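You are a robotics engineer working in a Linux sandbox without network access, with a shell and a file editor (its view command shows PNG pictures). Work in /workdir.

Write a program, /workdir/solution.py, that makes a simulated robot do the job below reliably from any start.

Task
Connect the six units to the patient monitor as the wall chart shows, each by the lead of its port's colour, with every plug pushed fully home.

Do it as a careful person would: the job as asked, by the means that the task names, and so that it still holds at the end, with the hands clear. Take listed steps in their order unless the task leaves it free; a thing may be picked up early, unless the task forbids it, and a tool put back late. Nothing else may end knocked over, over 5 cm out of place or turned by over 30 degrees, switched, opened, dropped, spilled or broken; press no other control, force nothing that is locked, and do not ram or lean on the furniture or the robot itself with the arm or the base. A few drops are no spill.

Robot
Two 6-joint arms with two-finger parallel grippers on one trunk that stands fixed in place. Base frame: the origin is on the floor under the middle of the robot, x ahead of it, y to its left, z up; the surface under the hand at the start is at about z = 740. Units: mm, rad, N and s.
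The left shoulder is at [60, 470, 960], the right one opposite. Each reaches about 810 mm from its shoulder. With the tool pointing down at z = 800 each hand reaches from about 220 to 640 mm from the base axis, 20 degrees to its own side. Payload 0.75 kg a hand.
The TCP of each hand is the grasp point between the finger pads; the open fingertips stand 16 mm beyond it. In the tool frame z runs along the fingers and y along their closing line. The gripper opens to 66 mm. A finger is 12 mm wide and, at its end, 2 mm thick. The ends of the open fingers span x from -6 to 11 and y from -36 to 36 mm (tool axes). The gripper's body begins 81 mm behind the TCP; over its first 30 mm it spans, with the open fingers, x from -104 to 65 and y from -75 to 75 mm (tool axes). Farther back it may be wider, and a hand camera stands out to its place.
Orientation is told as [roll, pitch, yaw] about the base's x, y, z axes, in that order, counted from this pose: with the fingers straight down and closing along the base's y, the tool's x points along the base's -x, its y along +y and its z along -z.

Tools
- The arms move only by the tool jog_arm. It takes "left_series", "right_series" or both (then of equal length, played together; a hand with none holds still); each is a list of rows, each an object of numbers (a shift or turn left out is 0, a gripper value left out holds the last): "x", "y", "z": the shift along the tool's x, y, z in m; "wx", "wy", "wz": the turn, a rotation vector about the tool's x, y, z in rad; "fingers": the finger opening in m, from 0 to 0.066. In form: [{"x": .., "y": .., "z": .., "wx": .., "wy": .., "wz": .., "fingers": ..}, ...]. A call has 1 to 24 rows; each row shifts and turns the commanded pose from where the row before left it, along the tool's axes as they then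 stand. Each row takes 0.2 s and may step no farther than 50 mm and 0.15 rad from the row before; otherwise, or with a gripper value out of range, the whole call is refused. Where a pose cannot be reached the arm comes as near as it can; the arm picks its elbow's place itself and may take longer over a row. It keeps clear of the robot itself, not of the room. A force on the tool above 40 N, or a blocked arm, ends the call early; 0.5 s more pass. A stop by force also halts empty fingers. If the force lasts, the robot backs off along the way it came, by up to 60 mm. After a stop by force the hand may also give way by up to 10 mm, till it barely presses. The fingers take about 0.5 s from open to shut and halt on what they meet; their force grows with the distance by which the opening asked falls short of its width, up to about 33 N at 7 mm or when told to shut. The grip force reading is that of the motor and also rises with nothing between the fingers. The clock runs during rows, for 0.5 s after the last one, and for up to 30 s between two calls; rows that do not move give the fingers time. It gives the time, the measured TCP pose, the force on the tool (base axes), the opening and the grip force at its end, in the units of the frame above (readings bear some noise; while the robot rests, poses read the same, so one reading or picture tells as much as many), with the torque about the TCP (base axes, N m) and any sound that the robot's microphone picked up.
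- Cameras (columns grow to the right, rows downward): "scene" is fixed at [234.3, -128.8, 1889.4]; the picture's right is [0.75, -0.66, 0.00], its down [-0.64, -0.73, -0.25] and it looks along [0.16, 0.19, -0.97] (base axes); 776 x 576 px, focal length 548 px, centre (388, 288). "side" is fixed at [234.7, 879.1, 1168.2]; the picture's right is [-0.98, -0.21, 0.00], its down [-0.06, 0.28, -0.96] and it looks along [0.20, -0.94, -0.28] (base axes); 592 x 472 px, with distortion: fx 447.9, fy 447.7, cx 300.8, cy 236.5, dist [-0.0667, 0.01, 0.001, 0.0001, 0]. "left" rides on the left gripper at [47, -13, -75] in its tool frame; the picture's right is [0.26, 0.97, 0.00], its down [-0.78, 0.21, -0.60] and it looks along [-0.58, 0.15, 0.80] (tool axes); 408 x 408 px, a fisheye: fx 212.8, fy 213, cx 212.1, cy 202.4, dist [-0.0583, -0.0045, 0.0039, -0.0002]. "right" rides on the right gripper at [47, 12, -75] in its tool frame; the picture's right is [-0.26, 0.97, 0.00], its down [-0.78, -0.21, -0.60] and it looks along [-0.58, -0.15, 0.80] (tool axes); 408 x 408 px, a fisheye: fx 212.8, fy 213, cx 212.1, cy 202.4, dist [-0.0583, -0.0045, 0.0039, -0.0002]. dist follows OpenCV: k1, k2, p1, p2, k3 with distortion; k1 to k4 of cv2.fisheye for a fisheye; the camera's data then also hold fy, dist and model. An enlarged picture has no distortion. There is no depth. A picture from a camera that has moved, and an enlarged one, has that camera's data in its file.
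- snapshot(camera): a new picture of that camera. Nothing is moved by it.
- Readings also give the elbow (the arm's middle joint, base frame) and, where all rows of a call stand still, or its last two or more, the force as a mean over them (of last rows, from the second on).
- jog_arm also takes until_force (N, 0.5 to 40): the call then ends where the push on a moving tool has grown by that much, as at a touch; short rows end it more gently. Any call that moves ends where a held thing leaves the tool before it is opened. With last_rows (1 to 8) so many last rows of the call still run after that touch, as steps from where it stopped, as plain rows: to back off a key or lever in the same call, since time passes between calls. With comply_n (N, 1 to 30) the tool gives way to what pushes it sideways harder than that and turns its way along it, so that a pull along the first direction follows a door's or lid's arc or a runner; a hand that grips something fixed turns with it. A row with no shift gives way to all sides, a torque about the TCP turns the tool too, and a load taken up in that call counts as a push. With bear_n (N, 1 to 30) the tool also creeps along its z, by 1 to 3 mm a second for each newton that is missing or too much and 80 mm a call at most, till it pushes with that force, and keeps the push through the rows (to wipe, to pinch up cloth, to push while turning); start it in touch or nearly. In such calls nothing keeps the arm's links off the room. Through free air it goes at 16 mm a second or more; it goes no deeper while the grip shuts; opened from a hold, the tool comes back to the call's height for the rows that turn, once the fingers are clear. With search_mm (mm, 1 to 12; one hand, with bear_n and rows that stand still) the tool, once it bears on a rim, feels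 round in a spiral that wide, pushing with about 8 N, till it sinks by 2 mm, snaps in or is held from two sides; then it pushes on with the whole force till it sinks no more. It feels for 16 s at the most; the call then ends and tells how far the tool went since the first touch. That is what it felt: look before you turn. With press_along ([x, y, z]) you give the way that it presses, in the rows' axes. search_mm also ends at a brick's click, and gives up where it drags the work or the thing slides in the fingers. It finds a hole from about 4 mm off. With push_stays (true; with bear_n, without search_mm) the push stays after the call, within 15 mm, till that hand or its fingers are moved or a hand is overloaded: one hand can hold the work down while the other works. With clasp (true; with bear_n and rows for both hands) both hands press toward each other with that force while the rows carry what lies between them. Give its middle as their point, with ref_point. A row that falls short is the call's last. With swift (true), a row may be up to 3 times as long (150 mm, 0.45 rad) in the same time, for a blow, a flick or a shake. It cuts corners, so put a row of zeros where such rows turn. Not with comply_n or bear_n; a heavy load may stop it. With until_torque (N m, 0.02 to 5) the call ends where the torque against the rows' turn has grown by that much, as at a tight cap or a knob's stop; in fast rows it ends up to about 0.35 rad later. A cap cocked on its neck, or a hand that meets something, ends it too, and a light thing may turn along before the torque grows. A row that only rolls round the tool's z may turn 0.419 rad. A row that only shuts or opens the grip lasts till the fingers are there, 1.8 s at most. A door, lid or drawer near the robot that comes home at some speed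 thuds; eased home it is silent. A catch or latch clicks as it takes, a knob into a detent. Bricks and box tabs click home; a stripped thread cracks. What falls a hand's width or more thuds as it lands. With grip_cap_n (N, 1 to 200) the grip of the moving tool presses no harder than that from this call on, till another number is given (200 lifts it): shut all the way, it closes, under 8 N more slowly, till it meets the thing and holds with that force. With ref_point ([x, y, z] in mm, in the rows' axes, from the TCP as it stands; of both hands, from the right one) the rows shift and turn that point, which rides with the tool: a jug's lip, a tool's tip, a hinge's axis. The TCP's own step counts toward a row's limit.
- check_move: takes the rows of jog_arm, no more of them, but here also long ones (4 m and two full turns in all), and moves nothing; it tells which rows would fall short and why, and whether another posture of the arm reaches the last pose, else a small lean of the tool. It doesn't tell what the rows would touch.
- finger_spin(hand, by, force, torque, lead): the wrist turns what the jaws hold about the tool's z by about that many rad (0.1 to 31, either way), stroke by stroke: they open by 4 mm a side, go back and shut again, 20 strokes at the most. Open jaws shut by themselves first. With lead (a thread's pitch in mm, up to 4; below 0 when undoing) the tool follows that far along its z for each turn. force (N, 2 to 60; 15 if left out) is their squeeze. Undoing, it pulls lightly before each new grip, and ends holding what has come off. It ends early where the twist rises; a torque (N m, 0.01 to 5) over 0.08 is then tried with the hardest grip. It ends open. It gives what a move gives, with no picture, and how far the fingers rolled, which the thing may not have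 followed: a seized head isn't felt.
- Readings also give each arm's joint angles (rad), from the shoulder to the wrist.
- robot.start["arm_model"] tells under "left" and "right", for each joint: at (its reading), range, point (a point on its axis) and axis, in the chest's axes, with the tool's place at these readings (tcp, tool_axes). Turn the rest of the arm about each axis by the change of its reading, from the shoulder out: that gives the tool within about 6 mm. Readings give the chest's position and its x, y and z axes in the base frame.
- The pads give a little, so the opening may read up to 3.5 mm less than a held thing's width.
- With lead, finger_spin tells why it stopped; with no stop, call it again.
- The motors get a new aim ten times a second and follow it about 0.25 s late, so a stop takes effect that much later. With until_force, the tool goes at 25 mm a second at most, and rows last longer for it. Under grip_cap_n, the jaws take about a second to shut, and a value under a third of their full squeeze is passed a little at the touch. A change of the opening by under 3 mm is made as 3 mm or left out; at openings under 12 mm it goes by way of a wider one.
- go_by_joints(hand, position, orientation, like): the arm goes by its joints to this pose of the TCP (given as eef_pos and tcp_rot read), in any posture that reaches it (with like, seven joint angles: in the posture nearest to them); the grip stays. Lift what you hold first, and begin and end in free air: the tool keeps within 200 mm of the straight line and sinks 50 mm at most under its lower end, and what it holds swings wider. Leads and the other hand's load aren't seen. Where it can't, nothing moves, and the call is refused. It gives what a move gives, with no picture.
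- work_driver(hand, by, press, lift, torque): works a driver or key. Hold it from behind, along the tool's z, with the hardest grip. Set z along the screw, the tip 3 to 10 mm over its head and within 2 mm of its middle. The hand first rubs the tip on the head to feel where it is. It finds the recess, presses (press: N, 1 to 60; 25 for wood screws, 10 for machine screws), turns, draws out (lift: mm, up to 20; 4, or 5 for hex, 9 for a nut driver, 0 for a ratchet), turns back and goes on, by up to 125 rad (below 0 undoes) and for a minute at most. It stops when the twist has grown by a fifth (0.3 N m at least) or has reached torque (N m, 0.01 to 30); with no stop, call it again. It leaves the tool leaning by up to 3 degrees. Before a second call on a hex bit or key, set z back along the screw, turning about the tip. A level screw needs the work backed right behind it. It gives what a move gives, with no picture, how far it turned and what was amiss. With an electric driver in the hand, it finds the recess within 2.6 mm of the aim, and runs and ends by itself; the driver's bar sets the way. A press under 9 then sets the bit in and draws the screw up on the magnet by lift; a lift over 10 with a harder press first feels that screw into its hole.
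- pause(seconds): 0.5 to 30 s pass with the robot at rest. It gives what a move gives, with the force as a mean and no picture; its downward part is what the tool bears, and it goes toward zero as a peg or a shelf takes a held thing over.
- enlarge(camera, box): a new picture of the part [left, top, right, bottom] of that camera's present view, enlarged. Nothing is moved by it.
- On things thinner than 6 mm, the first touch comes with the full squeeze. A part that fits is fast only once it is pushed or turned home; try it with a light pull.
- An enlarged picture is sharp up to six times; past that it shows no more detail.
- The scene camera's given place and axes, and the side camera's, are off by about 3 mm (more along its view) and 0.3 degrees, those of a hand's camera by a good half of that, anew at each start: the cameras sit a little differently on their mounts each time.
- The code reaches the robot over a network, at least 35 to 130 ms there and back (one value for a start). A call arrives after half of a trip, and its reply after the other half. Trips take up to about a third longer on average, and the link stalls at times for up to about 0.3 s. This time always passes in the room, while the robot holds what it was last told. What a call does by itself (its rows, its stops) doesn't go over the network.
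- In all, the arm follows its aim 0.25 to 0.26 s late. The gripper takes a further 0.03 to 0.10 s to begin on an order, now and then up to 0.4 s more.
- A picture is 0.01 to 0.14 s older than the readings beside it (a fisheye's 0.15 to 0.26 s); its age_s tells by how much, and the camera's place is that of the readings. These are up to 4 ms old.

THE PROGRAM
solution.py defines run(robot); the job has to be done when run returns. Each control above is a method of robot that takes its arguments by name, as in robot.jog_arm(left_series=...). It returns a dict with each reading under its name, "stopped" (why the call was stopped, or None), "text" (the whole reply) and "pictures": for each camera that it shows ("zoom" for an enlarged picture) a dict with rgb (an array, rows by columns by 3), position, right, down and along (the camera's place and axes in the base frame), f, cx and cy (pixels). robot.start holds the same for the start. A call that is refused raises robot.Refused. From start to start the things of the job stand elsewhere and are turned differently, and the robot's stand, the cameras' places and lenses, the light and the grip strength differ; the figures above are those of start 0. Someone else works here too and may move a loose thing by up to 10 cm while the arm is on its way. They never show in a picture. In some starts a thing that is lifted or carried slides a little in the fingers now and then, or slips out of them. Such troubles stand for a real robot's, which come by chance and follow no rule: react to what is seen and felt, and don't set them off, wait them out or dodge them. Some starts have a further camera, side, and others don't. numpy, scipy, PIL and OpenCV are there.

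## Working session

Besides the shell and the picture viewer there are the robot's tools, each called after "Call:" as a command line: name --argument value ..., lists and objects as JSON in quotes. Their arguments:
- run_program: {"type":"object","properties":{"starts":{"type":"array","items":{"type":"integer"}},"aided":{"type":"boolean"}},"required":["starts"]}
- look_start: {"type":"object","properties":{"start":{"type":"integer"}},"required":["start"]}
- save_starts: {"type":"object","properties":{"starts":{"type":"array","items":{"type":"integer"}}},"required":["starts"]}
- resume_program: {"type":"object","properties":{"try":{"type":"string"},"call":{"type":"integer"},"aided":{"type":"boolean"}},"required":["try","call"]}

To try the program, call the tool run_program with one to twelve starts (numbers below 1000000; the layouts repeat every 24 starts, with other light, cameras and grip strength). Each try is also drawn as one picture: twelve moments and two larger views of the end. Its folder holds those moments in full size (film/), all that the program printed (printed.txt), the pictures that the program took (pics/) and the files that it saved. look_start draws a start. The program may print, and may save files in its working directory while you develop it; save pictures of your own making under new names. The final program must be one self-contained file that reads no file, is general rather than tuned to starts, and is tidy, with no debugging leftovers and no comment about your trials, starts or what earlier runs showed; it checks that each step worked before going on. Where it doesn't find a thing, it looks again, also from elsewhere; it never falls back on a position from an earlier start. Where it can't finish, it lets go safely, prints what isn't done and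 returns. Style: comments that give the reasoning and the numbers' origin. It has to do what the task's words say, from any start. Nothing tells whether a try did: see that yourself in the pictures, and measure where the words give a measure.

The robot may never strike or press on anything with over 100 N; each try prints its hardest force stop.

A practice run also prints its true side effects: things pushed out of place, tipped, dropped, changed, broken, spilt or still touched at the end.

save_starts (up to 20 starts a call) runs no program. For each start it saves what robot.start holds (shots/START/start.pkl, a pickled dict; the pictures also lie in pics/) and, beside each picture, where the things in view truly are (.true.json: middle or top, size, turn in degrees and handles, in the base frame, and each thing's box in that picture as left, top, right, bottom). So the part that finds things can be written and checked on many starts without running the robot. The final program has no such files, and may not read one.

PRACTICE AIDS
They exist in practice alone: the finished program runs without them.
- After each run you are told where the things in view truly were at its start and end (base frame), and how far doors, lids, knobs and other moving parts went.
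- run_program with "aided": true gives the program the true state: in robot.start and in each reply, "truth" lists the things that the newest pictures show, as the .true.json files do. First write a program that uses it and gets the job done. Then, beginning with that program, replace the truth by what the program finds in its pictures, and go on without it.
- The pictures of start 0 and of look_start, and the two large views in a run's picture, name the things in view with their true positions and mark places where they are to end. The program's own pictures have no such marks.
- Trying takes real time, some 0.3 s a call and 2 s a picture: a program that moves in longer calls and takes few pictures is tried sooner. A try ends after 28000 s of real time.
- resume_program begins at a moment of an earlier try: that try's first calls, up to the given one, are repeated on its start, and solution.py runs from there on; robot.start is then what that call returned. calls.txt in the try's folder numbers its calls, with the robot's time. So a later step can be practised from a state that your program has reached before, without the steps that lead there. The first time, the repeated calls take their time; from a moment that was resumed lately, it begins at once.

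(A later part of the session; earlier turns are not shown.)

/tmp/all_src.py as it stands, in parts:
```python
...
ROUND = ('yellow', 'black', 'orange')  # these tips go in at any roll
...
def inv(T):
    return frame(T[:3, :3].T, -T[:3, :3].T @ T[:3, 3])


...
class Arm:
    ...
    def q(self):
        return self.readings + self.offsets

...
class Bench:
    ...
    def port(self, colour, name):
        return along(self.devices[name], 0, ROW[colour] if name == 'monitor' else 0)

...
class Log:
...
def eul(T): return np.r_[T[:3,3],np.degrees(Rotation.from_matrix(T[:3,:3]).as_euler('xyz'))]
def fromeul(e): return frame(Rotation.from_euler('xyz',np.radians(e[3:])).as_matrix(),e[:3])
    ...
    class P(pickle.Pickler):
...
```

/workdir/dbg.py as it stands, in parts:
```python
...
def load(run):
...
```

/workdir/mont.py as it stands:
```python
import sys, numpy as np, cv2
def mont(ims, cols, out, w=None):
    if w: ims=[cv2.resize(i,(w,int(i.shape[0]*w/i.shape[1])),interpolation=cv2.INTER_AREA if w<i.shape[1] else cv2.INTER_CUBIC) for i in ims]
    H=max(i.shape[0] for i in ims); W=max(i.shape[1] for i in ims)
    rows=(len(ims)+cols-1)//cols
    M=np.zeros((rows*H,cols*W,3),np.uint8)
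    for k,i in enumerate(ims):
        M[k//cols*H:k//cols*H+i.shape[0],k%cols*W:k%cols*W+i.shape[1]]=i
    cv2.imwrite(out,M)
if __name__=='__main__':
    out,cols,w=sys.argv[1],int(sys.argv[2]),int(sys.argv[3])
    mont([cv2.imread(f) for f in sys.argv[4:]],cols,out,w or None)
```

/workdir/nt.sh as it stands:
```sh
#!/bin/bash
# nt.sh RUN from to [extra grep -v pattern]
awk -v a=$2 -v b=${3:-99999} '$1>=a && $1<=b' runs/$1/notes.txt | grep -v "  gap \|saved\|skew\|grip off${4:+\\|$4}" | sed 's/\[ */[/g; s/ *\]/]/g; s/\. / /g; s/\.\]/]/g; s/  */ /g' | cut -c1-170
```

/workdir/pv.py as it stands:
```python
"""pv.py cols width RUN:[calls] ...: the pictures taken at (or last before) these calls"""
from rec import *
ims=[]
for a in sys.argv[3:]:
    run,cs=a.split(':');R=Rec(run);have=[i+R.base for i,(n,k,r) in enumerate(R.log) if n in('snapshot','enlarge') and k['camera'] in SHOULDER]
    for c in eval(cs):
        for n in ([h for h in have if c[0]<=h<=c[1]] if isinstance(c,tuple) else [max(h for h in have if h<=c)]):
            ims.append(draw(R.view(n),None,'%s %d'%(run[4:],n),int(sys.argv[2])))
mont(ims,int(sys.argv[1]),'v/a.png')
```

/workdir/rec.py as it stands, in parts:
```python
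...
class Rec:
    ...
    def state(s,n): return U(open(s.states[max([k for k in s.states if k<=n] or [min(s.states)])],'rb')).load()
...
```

View /workdir/v/a.png

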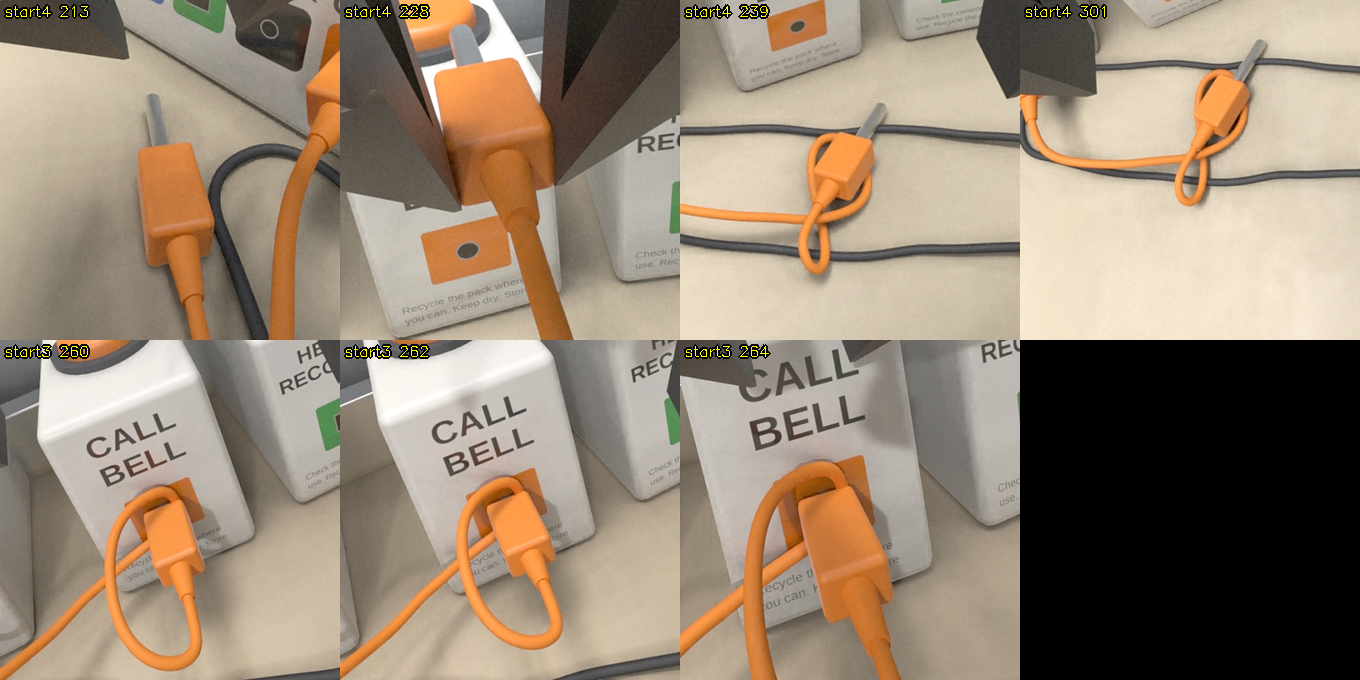

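```bash
cd /workdir && ls shots | tr '\n' ' '; ls shots/3 shots/3/pics; python3 - <<'E'
import json,glob
d=json.load(open(glob.glob('/workdir/shots/3/pics/*scene*.true.json')[0]))
print(type(d), (list(d.keys()) if isinstance(d,dict) else len(d)))
print(str(d)[:700])
E
```

```text
0 1 10 11 12 13 14 15 16 17 18 19 2 20 21 22 23 3 4 5 6 7 8 9 shots/3:
pics
start.pkl

shots/3/pics:
000_left.json
000_left.png
000_left.true.json
000_right.json
000_right.png
000_right.true.json
000_scene.json
000_scene.png
000_scene.true.json
000_side.json
000_side.png
000_side.true.json
<class 'dict'> ['time_s', 'things']
{'time_s': 0.0, 'things': [{'name': 'red lead', 'centre': [441.0, 317.0, 743.0], 'corners': [[396.0, 429.0, 747.0], [442.0, 215.0, 742.0], [478.0, 220.0, 742.0], [441.0, 438.0, 747.0]], 'top_z': 747.0, 'box': [257, 285, 357, 326]}, {'name': 'red plug', 'centre': [392.0, 451.0, 747.0], 'size': [18.0, 14.0, 49.0], 'yaw': 11.0, 'tilt': 90, 'foot_top_z': [740.0, 754.0], 'box': [237, 287, 257, 299]}, {'name': 'red plug', 'centre': [437.0, 460.0, 747.0], 'size': [18.0, 14.0, 49.0], 'yaw': 11.0, 'tilt': 90, 'foot_top_z': [740.0, 754.0], 'box': [250, 277, 270, 288]}, {'name': 'blue lead', 'centre': [474.0, 179.0, 751.0], 'corners': [[418.0, 245.0, 747.0], [425.0, 122.0, 745.0], [522.0, 140.0, 769.0]
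```

```bash
cd /workdir && cat > lay.py <<'E'
import json,glob,numpy as np,cv2,pickle,sys
from mont import mont
ims=[]
col={'red':(0,0,255),'blue':(255,80,0),'yellow':(0,220,220),'orange':(0,130,255),'green':(0,180,0)}
for s in eval(sys.argv[1]):
    p=pickle.load(open(f'shots/{s}/start.pkl','rb'))['pictures']['scene']
    k=2.2
    y,x=np.meshgrid(np.arange(600,-600,-k),np.arange(660,150,-k));P=np.stack([x,y,745+0*x],-1)-p['position']
    z=P@p['along'];u=P@p['right']/z*p['f']+p['cx'];v=P@p['down']/z*p['f']+p['cy']
    im=cv2.remap(np.array(p['rgb'])[:,:,::-1].copy(),u.astype('f4'),v.astype('f4'),cv2.INTER_CUBIC)
    for f in glob.glob(f'shots/{s}/pics/*.true.json'):
        for t in json.load(open(f))['things']:
            c=col.get(t['name'].split()[0]);px=lambda q:(int((600-q[1])/k),int((660-q[0])/k))
            if t['name'].endswith('plug') and c:
                h=np.radians(t['yaw']+90);q=np.array(t['centre'][:2]);d=np.array([np.cos(h),np.sin(h)])
                cv2.arrowedLine(im,px(q-25*d),px(q+30*d),c,2,cv2.LINE_AA,0,.3)
    cv2.putText(im,str(s),(4,18),0,.6,(255,255,0),2);ims.append(im)
mont(ims,3,'v/a.png')
E
python3 lay.py "range(12)"; cp v/a.png v/b.png; python3 lay.py "range(12,24)"
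```

```text
(no output)
```

View /workdir/v/b.png

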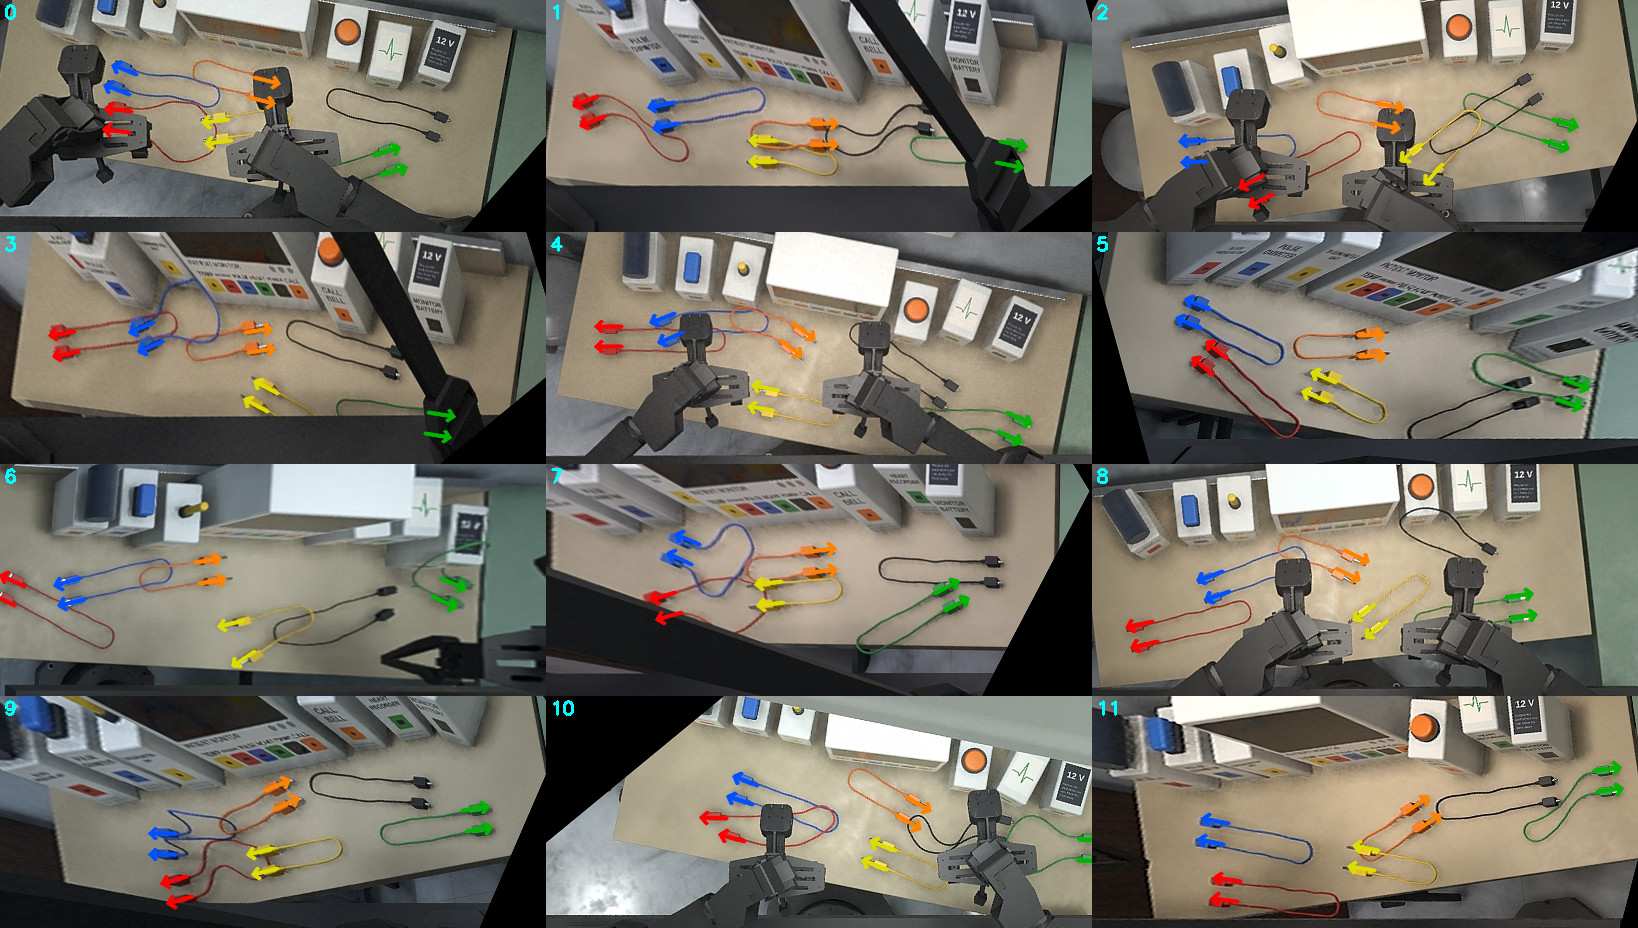

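View /workdir/v/a.png

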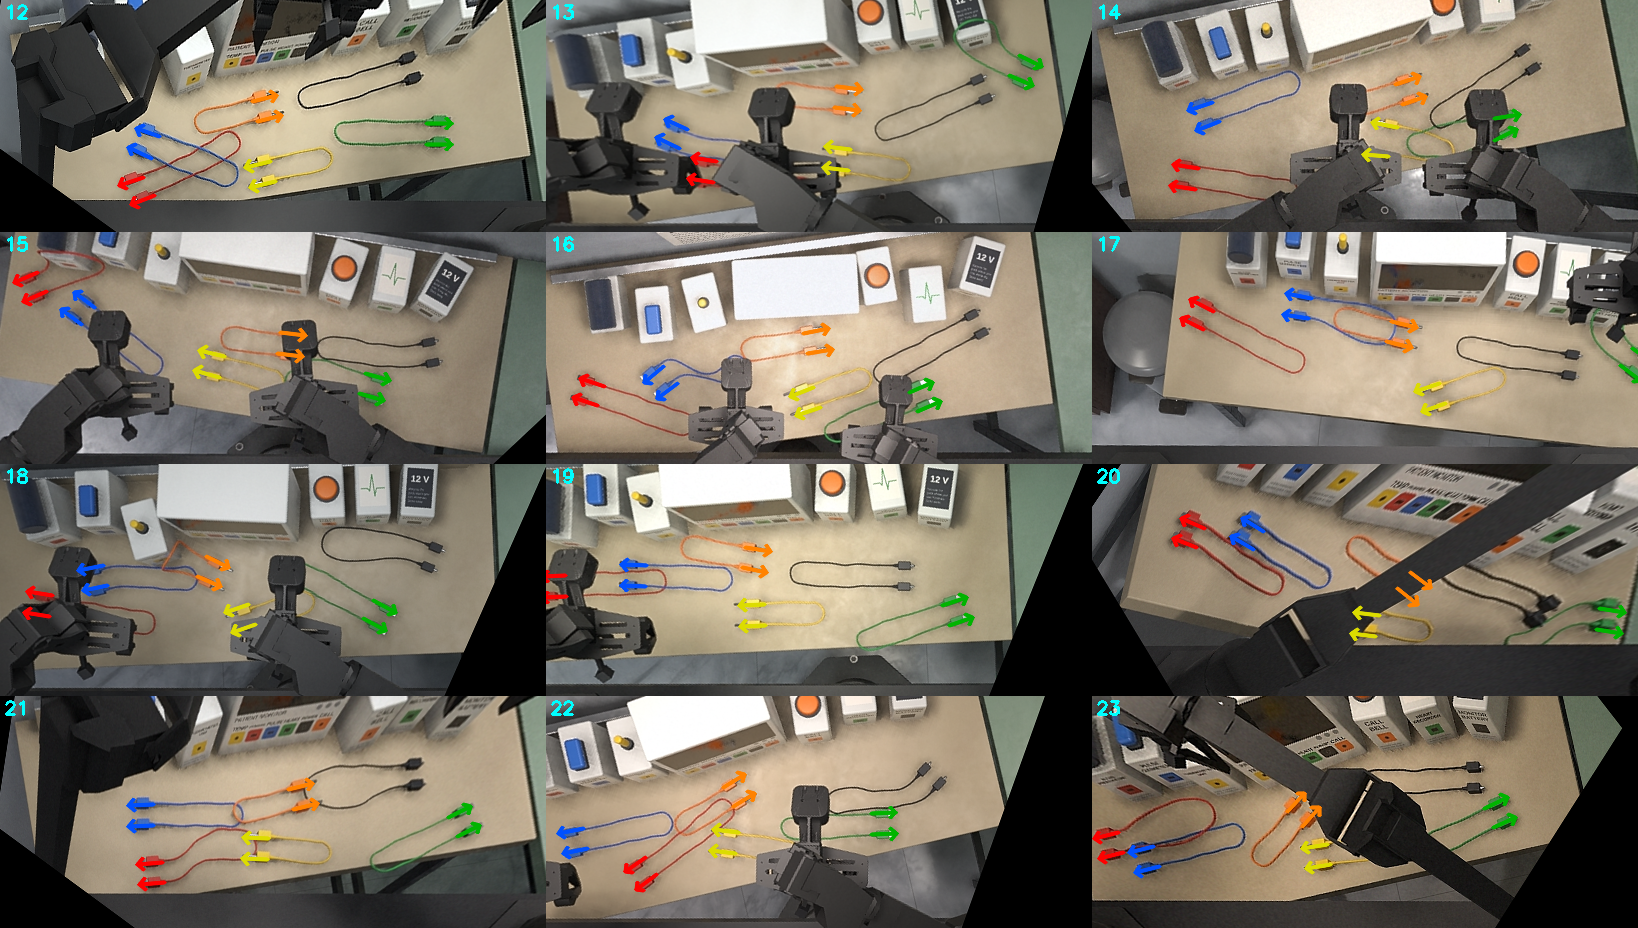

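```bash
cd /workdir && cat > t25.py <<'E'
from rec import *
for run in sys.argv[2:]:
    R=Rec(run)
    for col in sys.argv[1].split(','):
        out=[];B=None
        for l in R.notes:
            m=re.match(r'(\d+) (WAY|ROUND) %s (\w+) \[(.*?)\] (\w+) \[(.*?)\] ?(?:\[(.*?)\])? ?(\w*)'%col,l)
            if m:
                B=B or R.state(int(m[1]));P=inv(B.port(col,'monitor'))
                e=eul(P@fromeul(np.array(m[4].split(),float)));s='%s%s(%d,%d,%d)'%(m[3][0].upper() if m[3]=='monitor' else 'U',m[5][0],e[0],e[1],e[5])
                if m[7]: x,y,h=map(float,m[7].split());e=eul(P@fromeul(np.array([x,y,747,0,0,h])));s+='%s(%d,%d,%d)'%('p' if m[8] else '>',e[0],e[1],e[5])
                out.append(s)
            elif re.match(r'\d+ HOME %s'%col,l): out.append('OK')
            elif re.match(r'\d+ (TROUBLE|STUCK).* %s'%col,l): out.append('!')
        print(run[1:].replace('_start',':'),col[0],' '.join(out)[:230])
E
export OMP_NUM_THREADS=1; python3 t25.py orange $(ls runs | grep "^036"); python3 t25.py yellow $(ls runs | grep "^03[36]")
```

```text
36:0 o Ml(-52,69,-94)p(-52,69,-54) ! Ur(-98,73,-94)p(-128,-77,-94) OK Mr(-57,-21,33) OK
36:1 o Ml(-109,51,-84) ! Ur(-192,-94,-100)p(-192,-94,-80) OK
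36:10 o Mr(-74,6,-109)p(-74,6,-69) OK Ur(-116,20,-109)p(-87,20,-89) ! Ur(-90,-44,-81) OK
36:2 o Mr(-80,82,-111)p(-81,-7,-71) OK Ur(-175,49,-134)p(-116,18,-114) ! Ur(-132,-16,-115) OK
36:3 o Ml(-73,119,-74) OK Ur(-85,-8,25) ! ! ! ! !
36:4 o Ml(-49,137,-116)p(-49,137,-56) OK Ur(-63,34,60) Ur(-55,31,55)p(-86,31,55) ! ! ! ! !
36:5 o Ml(-69,70,-77)p(-69,70,-57) OK Ur(-38,-35,6) OK
36:8 o Ml(-58,62,-124)p(-88,32,-84) ! Ur(-49,-54,-12) !Traceback (most recent call last):
  File "/workdir/t25.py", line 11, in <module>
    if m[7]: x,y,h=map(float,m[7].split());e=eul(P@fromeul(np.array([x,y,747,0,0,h])));s+='%s(%d,%d,%d)'%('p' if m[8] else '>',e[0],e[1],e[5])
             ^^^^^
ValueError: too many values to unpack (expected 3)
```

```bash
cd /workdir && sed -i 's/x,y,h=map(float,m\[7\].split())/x,y,*_,h=map(float,m[7].split())/' t25.py; export OMP_NUM_THREADS=1; python3 t25.py yellow $(ls runs | grep "^03[36]");python3 t25.py red,blue,green,black $(ls runs | grep "^036") | awk 'NF>2'; ./nt.sh 036_start1 140 260 "  fit\| port \|push 4 2" | cut -c1-120 | grep -A14 "WAY orange mon"
```

```text
33:0 y Ml(-155,-36,109)>(-525,-213,6) Ml(-95,-63,58)>(-525,-213,7) Ml(-101,-4,81)>(-525,-213,6) OK Ul(-204,-53,104)>(-525,-213,6) OK
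33:1 y Ml(-159,-24,88)>(-496,-174,4) Ml(-129,2,68)>(-496,-174,4) OK Ul(-200,109,97)>(-495,-175,4) OK
33:10 y Mr(-185,-139,79)>(-538,-54,12) ! ! Ul(-247,98,114)>(-540,-54,9) OK
33:2 y Mr(-155,-148,104)>(-499,14,-10) Mr(-150,-124,8)>(-498,14,-8) Ml(-173,-59,20)>(-500,15,-11) Ml(-172,-59,17)>(-501,15,-11) OK ! ! !
33:5 y Ml(-189,-44,80)>(-502,-197,8) Ml(-163,-14,66)>(-502,-197,9) OK Ul(-216,59,99)>(-502,-197,8) OK
33:8 y Mr(-198,-148,130)>(-526,-92,-7) Ml(-134,-86,12)>(-528,-92,-7) ! ! Ul(-267,81,133)>(-527,-92,-6) Ul(-265,80,133)>(-527,-92,-6) Ul(-229,109,114)>(-527,-92,-5) OK
36:0 y Ml(-157,-37,105)p(-127,-38,65) ! Ml(-124,-5,-14) ! Ml(-138,54,-2) OK ! !
36:1 y Ml(-159,-25,91) OK Ul(-199,117,104) OK
36:10 y Mr(-185,-139,78) OK Ul(-268,52,139)p(-199,82,99) Ul(-267,48,138)p(-199,78,98) Ul(-266,50,137)p(-199,80,97) OK
36:2 y Mr(-217,-166,131) OK Ul(-236,-192,-157)p(-200,-131,-97) ! ! !
36:3 y Ml(-196,-117,68)p(-165,-87,48) ! Ul(-212,100,109) OK
36:4 y 
36:5 y Ml(-184,-45,77) OK Ul(-224,48,103) OK
36:8 y Ml(-183,-138,120)p(-63,11,60) Ml(-182,-140,120)p(-182,9,100) OK ! ! Ul(-209,-114,177) Ul(-212,-114,176) OK
36:1 r Ml(-125,422,117) OK Ul(-172,352,118) OK
36:1 b Ml(-112,290,109) OK Ul(-155,275,109) OK
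36:1 g Mr(-99,-446,-94) OK Ur(-147,-318,-83) Ur(-147,-321,-86) OK
36:1 b Mr(-44,-219,-94)p(-44,-219,-34) Mr(-32,-218,-76)p(-39,-188,-36) Mr(-127,-123,-52) OK Ur(-131,-162,-68) OK
36:10 r Ml(-194,286,106)>(-105,136,86) Ml(-78,184,89)>(-78,65,49) ! Ml(-17,187,54)>(-159,187,74) Mr(-97,171,80) OK Ul(-162,204,85) OK
36:10 b Ml(-101,269,81)>(-100,179,61) Mr(-97,184,70) OK Ul(-143,242,74) OK
36:10 g Mr(-80,-462,-80) OK Ur(-127,-327,-86) OK
36:10 b Mr(-78,-236,-92)p(-78,-206,-72) OK Ur(-124,-233,-91) OK
36:2 r Ml(-202,250,89)p(-173,220,69) ! Ul(-228,196,85)p(-197,196,85) OK Ml(-58,13,-26) OK
36:2 b Ml(-90,403,86) OK Ul(-124,308,77) OK
36:2 g Mr(-180,-297,-126) OK Ur(-155,-162,-103) !
36:2 b Mr(-85,-66,-91)p(-86,-36,-71) ! Ur(-133,-95,-68) OK
36:3 r Ml(-136,385,109) OK Ul(-164,290,71) OK
36:3 b Ml(-99,253,123)p(-39,252,43) OK Ul(-140,227,96) OK
36:3 g Mr(-200,-384,-89) OK Ur(-219,-284,-92) OK
36:3 b Mr(-88,-243,-99)p(-88,-243,-79) OK Ur(-127,-147,-55) OK
36:5 r Ml(-171,241,60) OK Ul(-211,262,68) OK
36:5 b Ml(-77,337,76) OK Ul(-122,307,73) OK
36:5 g ! ! Mr(-70,-264,-110)p(-70,-264,-70) OK Ur(-93,-296,-85) OK
36:5 b Mr(-120,-307,-57) OK Ur(-124,-177,-36) OK
36:8 r Ml(-167,399,97) OK Ul(-209,350,85) OK
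36:8 b Ml(-76,270,104)p(-76,270,64) OK Ul(-115,239,65) OK
36:8 b Mr(-82,-282,-123)p(-51,-222,-83) Mr(-52,-248,-121)p(-52,-218,-81)
174 WAY orange monitor [389 1 745 -2 -1 -91] left [45 0 0 1] 
177 standoff 94 0.99 [1.9 -0.6 0.5 1.2 -0.8 0.1] [389 -0 746 -0 -1 -91]
177 beside 0.1
179 near 83 1.00 [-0.3 0 1.1 0.2 1 0.3] [388.8 -0.2 746.6 -0.2 -0.5 -90.3]
181 shut 16.8 of 18.0 1
185 in hand 106 0.96 [-0.3 0.4 0.2 -0.1 -4.8 0.2] 16.8
187 in hand 104 0.95 [0.6 0.1 -0.2 0.2 -0.2 -0] 16.8
201 push 1.5 7 [19.3 0.5 -0.6 0 0.1 0.4] [-9 0 2] 1.00 16.8
202 push 1.5 12 [20.3 0.7 -0.9 0 0 0.2] [-21 12 3] 1.00 16.8
203 push 1.5 17 [21.2 0.9 -0.7 -0.1 0.1 0.5] [-18 4 1] 0.84 16.8
204 push 1.5 20 [25 0.7 -0.5 -0.2 -0.1 0.1] [-17 5 0] 0.71 16.8
205 push 1.5 20 [28 0.8 -0.4 -0.1 -0.4 0.1] [-26 16 1] 0.71 16.8
206 push 0.5 20 [29.8 0.9 -0.5 -0.1 -0.4 0.1] [-28 18 1] 0.71 16.8
207 push 0.5 20 [30.1 0.8 -0.5 -0.1 -0.5 0.4] [-34 22 2] 0.71 16.8
208 STUCK orange monitor [29.8 0.4 -0.2] roll 0
```

```bash
cd /workdir && export OMP_NUM_THREADS=1; ./nt.sh 036_start8 555 600 "  fit\| port \|push" | cut -c1-190; ./nt.sh 036_start2 345 390 "  fit\|push" | cut -c1-130;  python3 pv.py 5 272 "036_start8:[(566,600)]" "036_start2:[(370,385)]"
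```

```text
555 HOME red red [12.6 -2 0.3] roll 0
562 ROUND black monitor [480 -287 747 -0 -2 -117] right [0 0 12 2] [504 -224 -77] pivot
565 standoff 149 1.00 [0.3 0.9 0.6 1 2.5 0.6] [481 -288 748 0 1 -116]
565 beside 0.42
567 near 104 1.00 [0.4 0.3 0.9 -0.2 -0.5 0.1] [481.1 -288.2 748.9 0.3 0.9 -116]
570 shut 17.2 of 19.8 1.5
575 TROUBLE the right arm was stopped: stopped in row 11 (right hand): the force on the tool passed its limit at 56 N (the readings are from after the stop); the commande
585 ROUND black monitor [506 -250 747 -1 1 -115] right [0 0 12 2] [503 -220 -75] pivot
587 standoff 141 0.95 [1.3 0.1 0.6 1.4 0.7 -0.7] [505 -251 748 0 2 -116]
587 beside 1.09
589 near 81 0.99 [-0.3 -0 1.1 -0.1 -1 0] [505.5 -250.9 748.7 0.2 1.2 -115.6]
592 shut 18.3 of 19.8 5.0
597 TROUBLE the right arm was stopped: stopped in row 12 (right hand): the force on the tool passed its limit at 43 N (the readings are from after the stop); the commande
347 shut 17.0 of 18.0 1
351 in hand 74 0.65 [13.3 -1.2 1.3 1.3 3.4 -2.4] 17.0
353 in hand 94 0.83 [0.7 0.3 -0.9 -0.9 -4.1 -1.4] 17.0
355 in hand 89 0.79 [1.1 0.3 -0.7 -0.1 -0.6 0.4] 17.0
356 port yellow 53 1.00 [-0.3 -0.93 0.18 -0 -0 -0.01]
374 STUCK yellow yellow [21.2 -10.2 6.8] roll 0
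385 TROUBLE the yellow port of the yellow unit was not found
390 WAY blue monitor [345 378 745 2 -2 96] left [45 0 0 1] 
```

View /workdir/v/a.png

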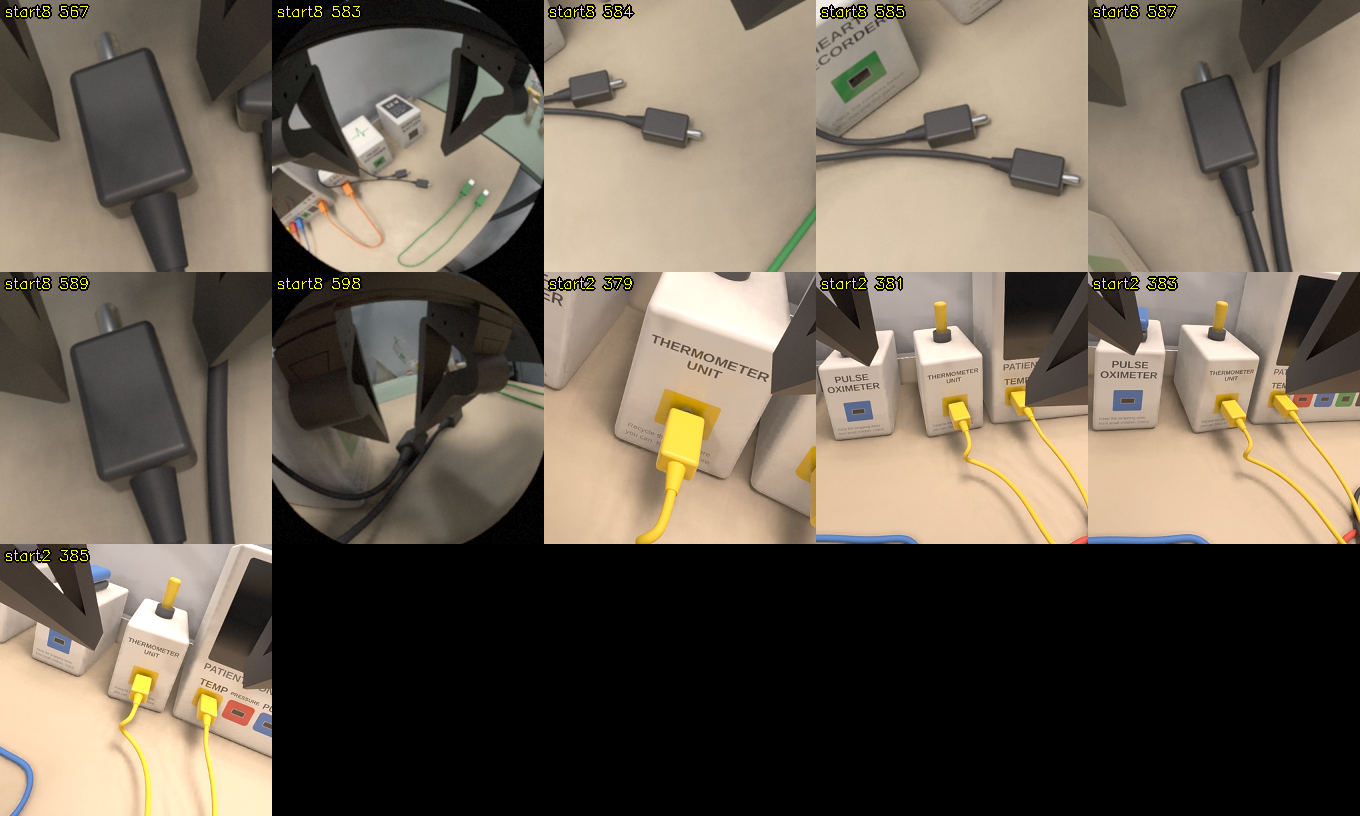

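```bash
cd /workdir && export OMP_NUM_THREADS=1; cat t22.py; ./nt.sh 036_start2 357 385 "  fit" | cut -c1-110; sed -n '570,577p;592,598p' runs/036_start8/calls.txt | cut -c1-150
```

```text
from rec import *
for run,ns in (('033_start5',[581,583,594]),('033_start10',[641,645,656,674,675]),('033_start0',[163,516,517,530]),('033_start1',[528]),('033_start8',[115,193,397])):
    R=Rec(run)
    for n in ns:
        B=R.at(n);name,k,r=R.log[n]
        h=k.get('hand') or k.get('camera') or list(k)[0].split('_')[0];a=B.arms[h=='right']
        P=hand_points(a.opening);W=apply(a.pose,P);out=[]
        names=['stand','table','mon','wall']+list(COLOURS)+['seat']*12
        for nm,(into,half,m) in zip(names,B.obstacles(0)):
            b=np.abs(apply(into,W))-half;d=norm(np.maximum(b,0))+np.minimum(b.max(-1),0)
            if d.min()<45: out.append('%s %.0f@%s'%(nm,d.min(),P[d.argmin()].round().astype(int).tolist()))
        print(run[4:],n,name[:5],h[0],'q',a.q.round(2),'lead',(a.aim-a.readings).round(2) if 0 else '',a.pose[:3,3].round(),'F',a.force.round(),out)
363 push 4 2 [3.7 1.3 0.6 0.1 -0 -0.1] [-6 8 3] 1.00 17.0
364 push 4 2 [8.3 1 -0.4 0.1 -0 -0.3] [-5 7 1] 1.00 17.0
365 push 4 2 [11.7 0.7 -0.4 0 -0 -0.1] [-7 9 2] 1.00 17.0
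366 push 4 2 [12.4 -0.4 -1 -0.1 0.2 0] [-10 11 2] 1.00 17.0
367 push 1.5 7 [12.7 -0.7 -1 -0.1 0.2 0] [-12 10 3] 1.00 17.0
368 push 1.5 12 [13.7 -0.8 -0.7 -0.1 0.2 -0.2] [-17 12 1] 1.00 17.0
369 push 1.5 17 [14.4 -0.8 -0.1 -0.1 -0 -0.2] [-20 13 1] 1.00 17.0
370 push 1.5 20 [14.9 -1.1 -0.1 -0 -0 -0.4] [-26 17 0] 1.00 17.0
371 push 0.5 23 [14.9 -1.3 -0.2 0 -0 -0.4] [-29 18 2] 0.97 17.0
372 push 0.5 26 [15 -2.5 -0.1 -0.1 -0 -0.4] [-28 15 0] 0.86 17.0
373 push 0.5 29 [19.8 -8.4 5.6 -1 -1 -0.7] [-23 12 -0] 0.76 17.0
374 push 1.5 29 [21.2 -10.2 6.8 -1.5 -1.1 -0.6] [-29 18 1] 0.75 17.0
374 STUCK yellow yellow [21.2 -10.2 6.8] roll 0
385 TROUBLE the yellow port of the yellow unit was not found
570 871.7 s jog_arm
571 873.0 s jog_arm
572 876.2 s jog_arm
573 877.6 s jog_arm
574 879.4 s jog_arm
575 882.1 s jog_arm
576 882.8 s go_by_joints
577 888.6 s jog_arm
592 911.2 s jog_arm
593 912.5 s jog_arm
594 915.7 s jog_arm
595 917.0 s jog_arm
596 919.3 s jog_arm
597 922.1 s jog_arm
598 922.1 s snapshot
```

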